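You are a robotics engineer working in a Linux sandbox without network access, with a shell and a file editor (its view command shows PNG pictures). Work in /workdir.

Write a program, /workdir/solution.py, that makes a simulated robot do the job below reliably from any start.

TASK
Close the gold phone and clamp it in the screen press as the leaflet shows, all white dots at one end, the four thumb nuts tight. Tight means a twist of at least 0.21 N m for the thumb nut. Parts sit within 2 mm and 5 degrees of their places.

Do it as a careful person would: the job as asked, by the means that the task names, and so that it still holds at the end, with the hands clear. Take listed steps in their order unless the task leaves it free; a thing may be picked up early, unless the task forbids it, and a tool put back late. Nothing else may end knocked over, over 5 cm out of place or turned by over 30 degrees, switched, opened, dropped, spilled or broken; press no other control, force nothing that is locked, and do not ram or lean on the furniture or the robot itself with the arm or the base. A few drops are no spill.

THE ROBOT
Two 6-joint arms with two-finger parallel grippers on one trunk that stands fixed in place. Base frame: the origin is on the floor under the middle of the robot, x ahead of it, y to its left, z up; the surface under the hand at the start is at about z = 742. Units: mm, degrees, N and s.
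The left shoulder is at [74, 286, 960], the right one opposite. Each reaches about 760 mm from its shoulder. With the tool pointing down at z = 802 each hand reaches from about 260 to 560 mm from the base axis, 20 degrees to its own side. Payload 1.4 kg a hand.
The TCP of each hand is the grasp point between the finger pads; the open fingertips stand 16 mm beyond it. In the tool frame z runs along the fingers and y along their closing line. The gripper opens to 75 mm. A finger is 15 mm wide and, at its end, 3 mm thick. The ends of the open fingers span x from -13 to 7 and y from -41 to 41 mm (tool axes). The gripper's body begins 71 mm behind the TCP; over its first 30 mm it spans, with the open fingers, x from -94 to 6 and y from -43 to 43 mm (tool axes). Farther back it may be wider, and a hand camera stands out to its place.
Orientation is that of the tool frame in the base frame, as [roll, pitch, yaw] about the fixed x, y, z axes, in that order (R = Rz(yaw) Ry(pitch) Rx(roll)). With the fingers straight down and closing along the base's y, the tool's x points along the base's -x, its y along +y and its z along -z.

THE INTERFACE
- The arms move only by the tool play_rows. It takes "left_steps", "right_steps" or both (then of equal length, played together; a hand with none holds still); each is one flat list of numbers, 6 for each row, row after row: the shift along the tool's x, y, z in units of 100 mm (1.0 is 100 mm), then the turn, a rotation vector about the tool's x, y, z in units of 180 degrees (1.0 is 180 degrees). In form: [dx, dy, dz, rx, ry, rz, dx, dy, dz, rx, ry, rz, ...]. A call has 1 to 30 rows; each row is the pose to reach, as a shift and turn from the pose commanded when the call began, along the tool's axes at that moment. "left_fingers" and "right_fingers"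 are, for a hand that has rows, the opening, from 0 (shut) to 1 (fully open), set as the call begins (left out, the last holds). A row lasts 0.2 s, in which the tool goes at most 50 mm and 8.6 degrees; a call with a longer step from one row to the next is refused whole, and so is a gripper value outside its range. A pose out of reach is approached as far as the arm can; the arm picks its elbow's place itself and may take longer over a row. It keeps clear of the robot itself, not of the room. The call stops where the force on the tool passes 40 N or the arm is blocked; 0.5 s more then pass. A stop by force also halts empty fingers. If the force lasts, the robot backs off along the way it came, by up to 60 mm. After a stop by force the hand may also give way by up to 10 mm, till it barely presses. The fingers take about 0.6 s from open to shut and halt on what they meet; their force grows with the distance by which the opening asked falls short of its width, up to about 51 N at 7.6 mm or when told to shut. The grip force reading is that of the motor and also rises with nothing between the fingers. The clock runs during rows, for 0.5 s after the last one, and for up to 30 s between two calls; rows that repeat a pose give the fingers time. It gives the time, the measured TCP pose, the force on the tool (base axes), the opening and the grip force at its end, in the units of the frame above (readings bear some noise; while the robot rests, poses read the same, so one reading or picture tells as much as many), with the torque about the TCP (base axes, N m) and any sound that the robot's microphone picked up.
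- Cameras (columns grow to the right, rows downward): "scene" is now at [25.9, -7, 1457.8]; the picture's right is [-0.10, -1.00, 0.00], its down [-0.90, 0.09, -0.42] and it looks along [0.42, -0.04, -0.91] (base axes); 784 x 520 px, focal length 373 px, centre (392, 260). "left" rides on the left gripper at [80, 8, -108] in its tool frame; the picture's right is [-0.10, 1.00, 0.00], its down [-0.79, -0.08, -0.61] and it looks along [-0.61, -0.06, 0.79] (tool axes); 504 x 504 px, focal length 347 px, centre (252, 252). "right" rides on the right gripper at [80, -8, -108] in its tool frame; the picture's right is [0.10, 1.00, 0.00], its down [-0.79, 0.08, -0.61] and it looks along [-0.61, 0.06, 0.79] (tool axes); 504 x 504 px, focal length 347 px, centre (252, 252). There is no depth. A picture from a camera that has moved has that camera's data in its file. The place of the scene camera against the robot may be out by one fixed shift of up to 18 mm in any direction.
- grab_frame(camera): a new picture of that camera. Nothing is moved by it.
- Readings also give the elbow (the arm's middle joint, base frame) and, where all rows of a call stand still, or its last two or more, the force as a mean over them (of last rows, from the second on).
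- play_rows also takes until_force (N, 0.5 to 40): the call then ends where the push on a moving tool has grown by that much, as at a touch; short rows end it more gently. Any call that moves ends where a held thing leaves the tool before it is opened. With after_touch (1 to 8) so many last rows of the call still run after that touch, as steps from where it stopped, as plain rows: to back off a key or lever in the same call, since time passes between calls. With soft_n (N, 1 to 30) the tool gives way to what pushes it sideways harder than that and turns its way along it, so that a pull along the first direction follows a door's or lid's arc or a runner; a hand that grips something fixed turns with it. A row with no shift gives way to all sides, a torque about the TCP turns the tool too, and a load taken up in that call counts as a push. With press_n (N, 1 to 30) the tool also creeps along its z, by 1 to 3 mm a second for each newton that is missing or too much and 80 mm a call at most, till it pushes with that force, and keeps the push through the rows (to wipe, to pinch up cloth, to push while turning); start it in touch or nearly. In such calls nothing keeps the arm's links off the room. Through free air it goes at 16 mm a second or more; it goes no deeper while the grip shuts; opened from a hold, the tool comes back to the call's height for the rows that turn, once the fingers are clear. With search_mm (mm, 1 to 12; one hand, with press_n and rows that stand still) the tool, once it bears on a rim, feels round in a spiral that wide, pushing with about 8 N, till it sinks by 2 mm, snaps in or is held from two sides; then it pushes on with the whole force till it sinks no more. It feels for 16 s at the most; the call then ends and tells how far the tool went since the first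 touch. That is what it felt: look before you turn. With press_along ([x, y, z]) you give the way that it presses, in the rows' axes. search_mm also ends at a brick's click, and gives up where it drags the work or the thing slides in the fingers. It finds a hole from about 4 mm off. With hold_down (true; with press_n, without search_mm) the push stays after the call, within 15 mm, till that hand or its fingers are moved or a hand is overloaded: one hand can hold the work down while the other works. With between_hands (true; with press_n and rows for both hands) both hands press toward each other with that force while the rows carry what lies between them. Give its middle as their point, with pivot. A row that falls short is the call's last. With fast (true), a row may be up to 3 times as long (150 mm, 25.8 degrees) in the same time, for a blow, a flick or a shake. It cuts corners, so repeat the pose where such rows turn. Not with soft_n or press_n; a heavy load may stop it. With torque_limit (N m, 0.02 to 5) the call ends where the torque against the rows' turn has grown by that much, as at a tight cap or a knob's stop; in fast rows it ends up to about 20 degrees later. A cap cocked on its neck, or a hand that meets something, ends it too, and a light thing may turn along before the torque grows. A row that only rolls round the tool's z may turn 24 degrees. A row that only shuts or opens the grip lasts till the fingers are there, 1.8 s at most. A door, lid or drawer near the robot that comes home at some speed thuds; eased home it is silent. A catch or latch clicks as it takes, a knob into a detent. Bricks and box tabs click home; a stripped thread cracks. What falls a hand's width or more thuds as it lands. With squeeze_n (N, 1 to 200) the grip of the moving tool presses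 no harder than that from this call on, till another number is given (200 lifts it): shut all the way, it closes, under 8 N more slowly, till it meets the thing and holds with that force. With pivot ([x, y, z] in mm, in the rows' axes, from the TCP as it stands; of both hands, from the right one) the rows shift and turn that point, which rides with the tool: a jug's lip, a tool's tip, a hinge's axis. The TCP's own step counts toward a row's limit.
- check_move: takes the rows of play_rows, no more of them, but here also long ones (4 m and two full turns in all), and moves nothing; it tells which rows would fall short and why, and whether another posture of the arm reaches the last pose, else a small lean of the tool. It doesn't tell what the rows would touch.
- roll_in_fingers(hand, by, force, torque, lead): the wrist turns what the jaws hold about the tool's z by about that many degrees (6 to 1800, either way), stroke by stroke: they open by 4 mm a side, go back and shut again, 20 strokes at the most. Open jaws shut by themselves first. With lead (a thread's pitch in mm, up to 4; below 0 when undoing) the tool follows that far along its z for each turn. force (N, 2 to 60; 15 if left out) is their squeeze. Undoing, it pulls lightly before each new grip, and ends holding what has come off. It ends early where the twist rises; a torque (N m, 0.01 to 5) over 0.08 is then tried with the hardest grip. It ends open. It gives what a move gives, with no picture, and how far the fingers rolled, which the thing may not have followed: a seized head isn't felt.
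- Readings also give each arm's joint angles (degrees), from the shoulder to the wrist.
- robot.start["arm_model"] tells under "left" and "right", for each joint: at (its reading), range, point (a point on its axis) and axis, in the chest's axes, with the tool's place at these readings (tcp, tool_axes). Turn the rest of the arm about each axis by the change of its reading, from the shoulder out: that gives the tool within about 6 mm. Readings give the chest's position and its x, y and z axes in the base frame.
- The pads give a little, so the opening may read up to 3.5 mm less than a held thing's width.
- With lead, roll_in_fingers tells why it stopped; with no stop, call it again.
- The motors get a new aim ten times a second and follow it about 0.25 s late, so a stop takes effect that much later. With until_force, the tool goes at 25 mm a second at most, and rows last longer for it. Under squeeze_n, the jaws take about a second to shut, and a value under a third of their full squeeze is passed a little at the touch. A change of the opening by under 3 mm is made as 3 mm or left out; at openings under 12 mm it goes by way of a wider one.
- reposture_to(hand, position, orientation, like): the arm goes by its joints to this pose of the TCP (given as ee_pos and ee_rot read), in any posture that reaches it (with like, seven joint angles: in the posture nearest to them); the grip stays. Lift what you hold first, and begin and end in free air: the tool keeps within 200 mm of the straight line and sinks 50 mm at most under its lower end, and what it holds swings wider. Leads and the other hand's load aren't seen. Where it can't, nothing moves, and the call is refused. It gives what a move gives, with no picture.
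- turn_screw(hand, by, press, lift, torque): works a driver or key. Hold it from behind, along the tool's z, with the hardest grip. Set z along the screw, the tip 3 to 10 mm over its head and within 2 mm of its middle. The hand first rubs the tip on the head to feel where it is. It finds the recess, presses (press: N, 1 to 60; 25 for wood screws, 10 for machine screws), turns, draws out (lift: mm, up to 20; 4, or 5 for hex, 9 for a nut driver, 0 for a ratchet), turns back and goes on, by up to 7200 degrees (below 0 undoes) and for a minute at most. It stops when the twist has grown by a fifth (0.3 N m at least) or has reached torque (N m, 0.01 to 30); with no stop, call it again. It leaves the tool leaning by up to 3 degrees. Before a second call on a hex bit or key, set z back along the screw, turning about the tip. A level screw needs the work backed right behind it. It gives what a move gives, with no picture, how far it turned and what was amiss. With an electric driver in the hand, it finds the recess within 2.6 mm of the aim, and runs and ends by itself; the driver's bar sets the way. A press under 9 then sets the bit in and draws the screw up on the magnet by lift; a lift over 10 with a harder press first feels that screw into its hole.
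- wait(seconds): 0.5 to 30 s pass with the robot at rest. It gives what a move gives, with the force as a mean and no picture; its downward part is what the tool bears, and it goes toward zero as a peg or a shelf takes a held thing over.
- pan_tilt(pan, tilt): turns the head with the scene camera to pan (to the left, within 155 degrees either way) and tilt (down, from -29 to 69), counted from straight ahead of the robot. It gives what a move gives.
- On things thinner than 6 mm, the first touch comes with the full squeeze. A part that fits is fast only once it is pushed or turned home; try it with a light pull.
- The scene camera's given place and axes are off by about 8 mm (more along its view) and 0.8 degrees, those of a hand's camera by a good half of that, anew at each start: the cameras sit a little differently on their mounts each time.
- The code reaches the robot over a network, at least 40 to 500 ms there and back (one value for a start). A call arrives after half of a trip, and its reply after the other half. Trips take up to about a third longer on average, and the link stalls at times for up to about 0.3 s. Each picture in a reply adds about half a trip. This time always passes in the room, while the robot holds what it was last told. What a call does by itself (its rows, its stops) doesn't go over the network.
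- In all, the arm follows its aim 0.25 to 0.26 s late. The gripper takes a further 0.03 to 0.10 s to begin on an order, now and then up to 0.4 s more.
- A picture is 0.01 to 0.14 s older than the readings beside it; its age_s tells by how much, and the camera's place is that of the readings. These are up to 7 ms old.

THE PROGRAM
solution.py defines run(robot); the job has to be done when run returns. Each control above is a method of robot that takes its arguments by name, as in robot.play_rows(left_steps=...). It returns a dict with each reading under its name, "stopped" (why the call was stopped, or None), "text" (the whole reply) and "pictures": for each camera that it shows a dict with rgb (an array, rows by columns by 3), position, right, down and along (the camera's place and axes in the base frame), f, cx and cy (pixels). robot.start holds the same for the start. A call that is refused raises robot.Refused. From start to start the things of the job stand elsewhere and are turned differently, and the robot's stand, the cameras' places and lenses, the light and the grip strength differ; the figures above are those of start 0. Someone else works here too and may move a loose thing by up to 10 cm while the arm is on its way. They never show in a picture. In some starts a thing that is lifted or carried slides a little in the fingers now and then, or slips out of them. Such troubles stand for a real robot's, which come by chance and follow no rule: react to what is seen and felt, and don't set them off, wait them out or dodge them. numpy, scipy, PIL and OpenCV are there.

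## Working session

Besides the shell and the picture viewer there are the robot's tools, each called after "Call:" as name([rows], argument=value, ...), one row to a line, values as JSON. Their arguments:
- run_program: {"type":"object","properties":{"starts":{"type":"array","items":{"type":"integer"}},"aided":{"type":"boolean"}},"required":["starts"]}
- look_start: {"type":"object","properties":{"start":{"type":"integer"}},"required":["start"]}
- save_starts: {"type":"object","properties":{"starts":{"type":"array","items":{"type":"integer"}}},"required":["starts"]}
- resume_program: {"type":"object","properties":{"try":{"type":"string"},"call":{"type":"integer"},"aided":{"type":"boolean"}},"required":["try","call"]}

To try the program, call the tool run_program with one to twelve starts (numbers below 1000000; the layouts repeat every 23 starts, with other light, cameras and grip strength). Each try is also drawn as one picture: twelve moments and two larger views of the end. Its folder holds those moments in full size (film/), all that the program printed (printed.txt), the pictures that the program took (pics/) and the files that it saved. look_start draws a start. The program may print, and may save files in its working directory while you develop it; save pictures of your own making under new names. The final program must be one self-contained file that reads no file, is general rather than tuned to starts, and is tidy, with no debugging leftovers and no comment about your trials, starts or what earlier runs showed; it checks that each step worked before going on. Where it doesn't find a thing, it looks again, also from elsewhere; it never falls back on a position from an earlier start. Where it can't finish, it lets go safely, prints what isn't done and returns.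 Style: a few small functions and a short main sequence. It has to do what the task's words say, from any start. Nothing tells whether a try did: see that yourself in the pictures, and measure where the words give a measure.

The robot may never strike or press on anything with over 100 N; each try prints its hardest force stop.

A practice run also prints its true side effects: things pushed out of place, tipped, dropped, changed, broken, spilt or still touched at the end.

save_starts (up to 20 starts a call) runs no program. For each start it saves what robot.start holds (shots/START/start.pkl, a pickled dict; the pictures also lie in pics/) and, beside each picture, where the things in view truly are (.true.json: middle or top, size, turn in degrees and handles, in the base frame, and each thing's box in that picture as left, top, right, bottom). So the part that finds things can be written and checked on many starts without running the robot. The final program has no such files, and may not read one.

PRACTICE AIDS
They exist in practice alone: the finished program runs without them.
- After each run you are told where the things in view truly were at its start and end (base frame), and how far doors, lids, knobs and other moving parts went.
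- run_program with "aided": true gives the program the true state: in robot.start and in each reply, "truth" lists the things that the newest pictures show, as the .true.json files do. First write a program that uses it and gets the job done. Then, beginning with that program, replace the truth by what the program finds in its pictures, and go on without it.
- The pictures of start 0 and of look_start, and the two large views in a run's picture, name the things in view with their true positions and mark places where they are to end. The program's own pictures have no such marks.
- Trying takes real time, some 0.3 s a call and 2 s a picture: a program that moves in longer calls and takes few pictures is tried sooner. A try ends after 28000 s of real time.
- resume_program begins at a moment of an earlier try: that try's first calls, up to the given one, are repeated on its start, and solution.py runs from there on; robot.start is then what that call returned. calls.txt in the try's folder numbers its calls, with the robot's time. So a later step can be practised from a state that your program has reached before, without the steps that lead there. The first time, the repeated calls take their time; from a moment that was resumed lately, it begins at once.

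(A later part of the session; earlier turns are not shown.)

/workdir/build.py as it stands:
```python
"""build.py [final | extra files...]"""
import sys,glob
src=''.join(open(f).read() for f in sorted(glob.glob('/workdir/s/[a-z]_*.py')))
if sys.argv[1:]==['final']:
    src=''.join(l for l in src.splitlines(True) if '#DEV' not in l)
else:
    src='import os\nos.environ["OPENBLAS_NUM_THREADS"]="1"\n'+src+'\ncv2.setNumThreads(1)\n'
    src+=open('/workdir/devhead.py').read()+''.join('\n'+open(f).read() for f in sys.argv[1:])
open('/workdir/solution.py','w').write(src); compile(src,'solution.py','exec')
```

```bash
cd /workdir && ls runs | tail -2 && grep -v "^ *evidence\|misfit\|route\|view" runs/061_start148/log.txt | cut -c1-200 | head -90
```

```text
060_start148
061_start148
[660 1110s] push nut left 0.03 0.47 0.00 [ 17.37 -22.99  17.1 ] [-20.87 -28.1   -0.  ] 8.44 15.00 [-17.  70.  32.  64.   0. -71.]
[661 1114s] vantage 1.00 20.00 24.00 100.00 0.00
[663 1117s]   pic 133 mat:0.50/9 robot:0.83/52 robot:0.66/47 plate:0.83/73 nut:0.78/69 nut:0.78/66
[663 1117s]     evidence 0.79 3.47 False
[663 1117s]     evidence 0.79 5.85 False
[666 1122s]   swinging [ 0.6  -2.03  0.31 -0.03  0.06  0.15]
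[668 1123s]   pic 135 mat:0.60/5 robot:0.61/31 robot:0.91/43 base:0.30/40 plate:0.84/43 nut:0.76/25 nut:0.70/91
[668 1123s]   pic 135 mat:0.94/5 robot:0.61/31 robot:0.91/43 base:0.29/40 plate:0.85/43 nut:0.82/25 nut:0.70/91
[668 1123s]   second look [np.float64(0.7033629113694342), np.float64(0.3044828820462598)] [np.float64(0.7026284560053214), np.float64(0.28711037796255356)]
[668 1123s]     evidence 0.45 4.03 False
[668 1123s]     evidence 0.70 5.13 False
[669 1125s]     steer [ 0.45 -0.2  -0.02 -0.42  0.2  -0.28]
[669 1125s]     steer [ 0.45 -0.2  -2.72 -0.42  0.2  -0.28]
[670 1126s]     steer [ 0.66 -0.3  -2.12 -0.48  0.12 -0.29]
[671 1128s]     steer [ 0.56 -0.5  -1.91 -0.54  0.04 -0.3 ]
[672 1129s]     steer [ 0.57  0.21 -1.97 -0.3  -0.14 -0.09]
[673 1130s]     steer [ 0.19 -1.3  -1.38 -0.3  -0.14 -0.19]
[674 1131s]   pick miss [ 0.58  0.01 -1.04 -0.   -0.24  0.02]
[680 1143s]   pic 136 mat:0.98/20 base:0.98/58 plate:0.95/94 nut:0.89/29 nut:0.90/28 nut:0.95/31 nut:0.85/23
[680 1143s]     evidence 0.82 2.96 False
[680 1143s]   find nut [551.47  68.16 741.98] -1.95 0.00 0.82 18.60 0.53
[680 1143s]     evidence 0.61 1.86 False
[680 1143s]   find nut [510.74  63.11 799.86] -2.00 0.30 0.61 28.11 0.53
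[680 1143s]     evidence 0.65 2.08 False
[680 1143s]   find nut [508.89  67.54 801.17] -1.77 21.71 0.65 24.30 0.43
[680 1143s]     evidence 0.81 2.53 False
[680 1143s]   find nut [510.36  71.19 800.83] 1.14 48.33 0.81 20.82 0.43
[680 1143s]     evidence 0.53 1.61 False
[680 1143s]   find nut [524.15  76.97 789.91] -4.21 88.83 0.53 16.15 0.43
[680 1143s]     evidence 0.76 2.54 False
[680 1143s]   find nut [507.98  67.   799.17] 0.25 22.14 0.76 22.78 0.43
[680 1143s]     evidence 0.77 2.92 False
[680 1143s]   find nut [506.65  68.84 801.23] 5.02 41.51 0.77 19.59 0.43
[680 1143s]     evidence 0.84 2.36 False
[680 1143s]   find nut [508.67  72.27 800.73] 48.37 93.36 0.84 21.02 0.43
[680 1143s]     evidence 0.85 3.50 False
[680 1143s]   find nut [508.93  64.82 797.37] -2.30 21.23 0.85 22.40 0.43
[680 1143s]     evidence 0.85 2.14 False
[680 1143s]   find nut [506.96  65.43 802.35] -2.81 40.93 0.85 18.45 0.43
[680 1143s]     evidence 0.61 3.58 False
[680 1143s]   find nut [506.99  64.97 801.07] -7.61 87.80 0.61 23.33 0.43
[680 1143s]     evidence 0.81 3.02 False
[680 1143s]   find nut [509.5   62.86 797.34] -4.62 21.28 0.81 22.78 0.43
[680 1143s]     evidence 0.82 2.52 False
[680 1143s]   find nut [509.33  62.2  800.09] -10.27 41.83 0.82 19.08 0.43
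[680 1143s]     evidence 0.62 2.91 False
[680 1143s]   find nut [509.47  59.53 801.2 ] -49.01 92.17 0.62 22.71 0.43
[680 1143s]     evidence 0.62 2.00 False
[680 1143s]   find nut [509.82  61.89 799.23] -2.39 21.16 0.62 24.63 0.43
[680 1143s]     evidence 0.65 2.35 False
[680 1143s]   find nut [509.69  58.38 801.25] -1.15 46.17 0.65 20.55 0.43
[680 1143s]     evidence 0.57 2.43 False
[680 1143s]   find nut [514.42  53.92 800.52] -5.24 89.18 0.57 20.51 0.43
[680 1143s]     evidence 0.54 1.84 False
[680 1143s]   find nut [510.22  62.17 801.1 ] 0.36 20.67 0.54 25.91 0.43
[680 1143s]     evidence 0.54 1.60 False
[680 1143s]   find nut [514.21  60.51 801.05] 8.03 45.59 0.54 20.42 0.43
[680 1143s]     evidence 0.72 1.77 False
[680 1143s]   find nut [556.21  61.11 754.65] 43.51 86.61 0.72 17.41 0.43
[680 1143s]     evidence 0.50 1.66 False
[680 1143s]   find nut [511.55  64.88 801.07] -1.90 21.33 0.50 24.82 0.43
[680 1143s]     evidence 0.72 1.80 False
[680 1143s]   find nut [554.41  68.97 749.74] -2.18 45.58 0.72 16.35 0.43
[680 1143s]     evidence 0.72 1.75 False
[680 1143s]   find nut [559.75  68.09 754.89] 25.11 88.53 0.72 18.73 0.43
[680 1143s]     evidence 0.62 1.70 False
[680 1143s]   find nut [511.26  66.53 801.26] -3.96 21.51 0.62 24.30 0.43
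[680 1143s]     evidence 0.65 1.96 False
[680 1143s]   find nut [552.69  72.55 749.52] -11.29 45.31 0.65 15.50 0.43
[680 1143s]     evidence 0.69 1.69 False
[680 1143s]   find nut [556.86  76.05 754.8 ] -45.91 87.10 0.69 17.27 0.43
[680 1143s] found nut [551.47  68.16 741.98] -1.95 0.00 0.82 1.35 27
[680 1143s]   pic 136 mat:0.98/20 base:0.98/58 plate:0.95/94 nut:0.89/29 nut:0.90/28 nut:0.95/31 nut:0.82/19
[680 1143s] MARK pushed
[680 1143s] plan nut left direct off -6 az 165 lean 24 0.72 0.23 0.95 [-25.  62.  46.  48.  -1.  -7.] [-12.  53.  52.  51.   3.   4.]
[681 1146s] vantage 0.94 20.00 24.00 100.00 0.00
[683 1150s]   pic 137 mat:0.64/9 robot:0.82/50 robot:0.74/42 base:0.90/26 plate:0.77/97 nut:0.85/70 nut:0.85/37
[685 1154s]   pic 138 mat:0.81/9 robot:0.69/40 robot:0.86/37 plate:0.83/59 nut:0.75/73 nut:0.92/19
[686 1156s]     steer [-0.3   0.83 -2.37 -0.3   0.11 -0.13]
[686 1156s]     steer [-0.3   0.83 -5.07 -0.3   0.11 -0.13]
[687 1158s]     steer [-2.3   1.91 -3.7  -0.21  0.71 -0.17]
[688 1159s]     steer [-1.7   1.21 -2.6  -0.36  0.55 -0.11]
[689 1160s]     steer [-1.9   1.31 -1.7  -0.48  0.48 -0.15]
[690 1161s]     steer [-1.6   1.51 -1.5  -0.48  0.48 -0.15]
[691 1162s]   pick miss [-1.6   1.21 -0.49 -0.54  0.29 -0.15]
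[693 1165s]   grip nut 28.00 25.00
[694 1165s]   pic 139 mat:0.75/6 robot:0.95/18 robot:0.92/17 plate:0.64/49 nut:0.52/67
[694 1165s]   held [-2.91 -0.01 -0.33 -0.4  -0.32  0.1 ] 0.00
[695 1167s] TROUBLE the left arm has no free way
[695 1167s] MARK trouble
```

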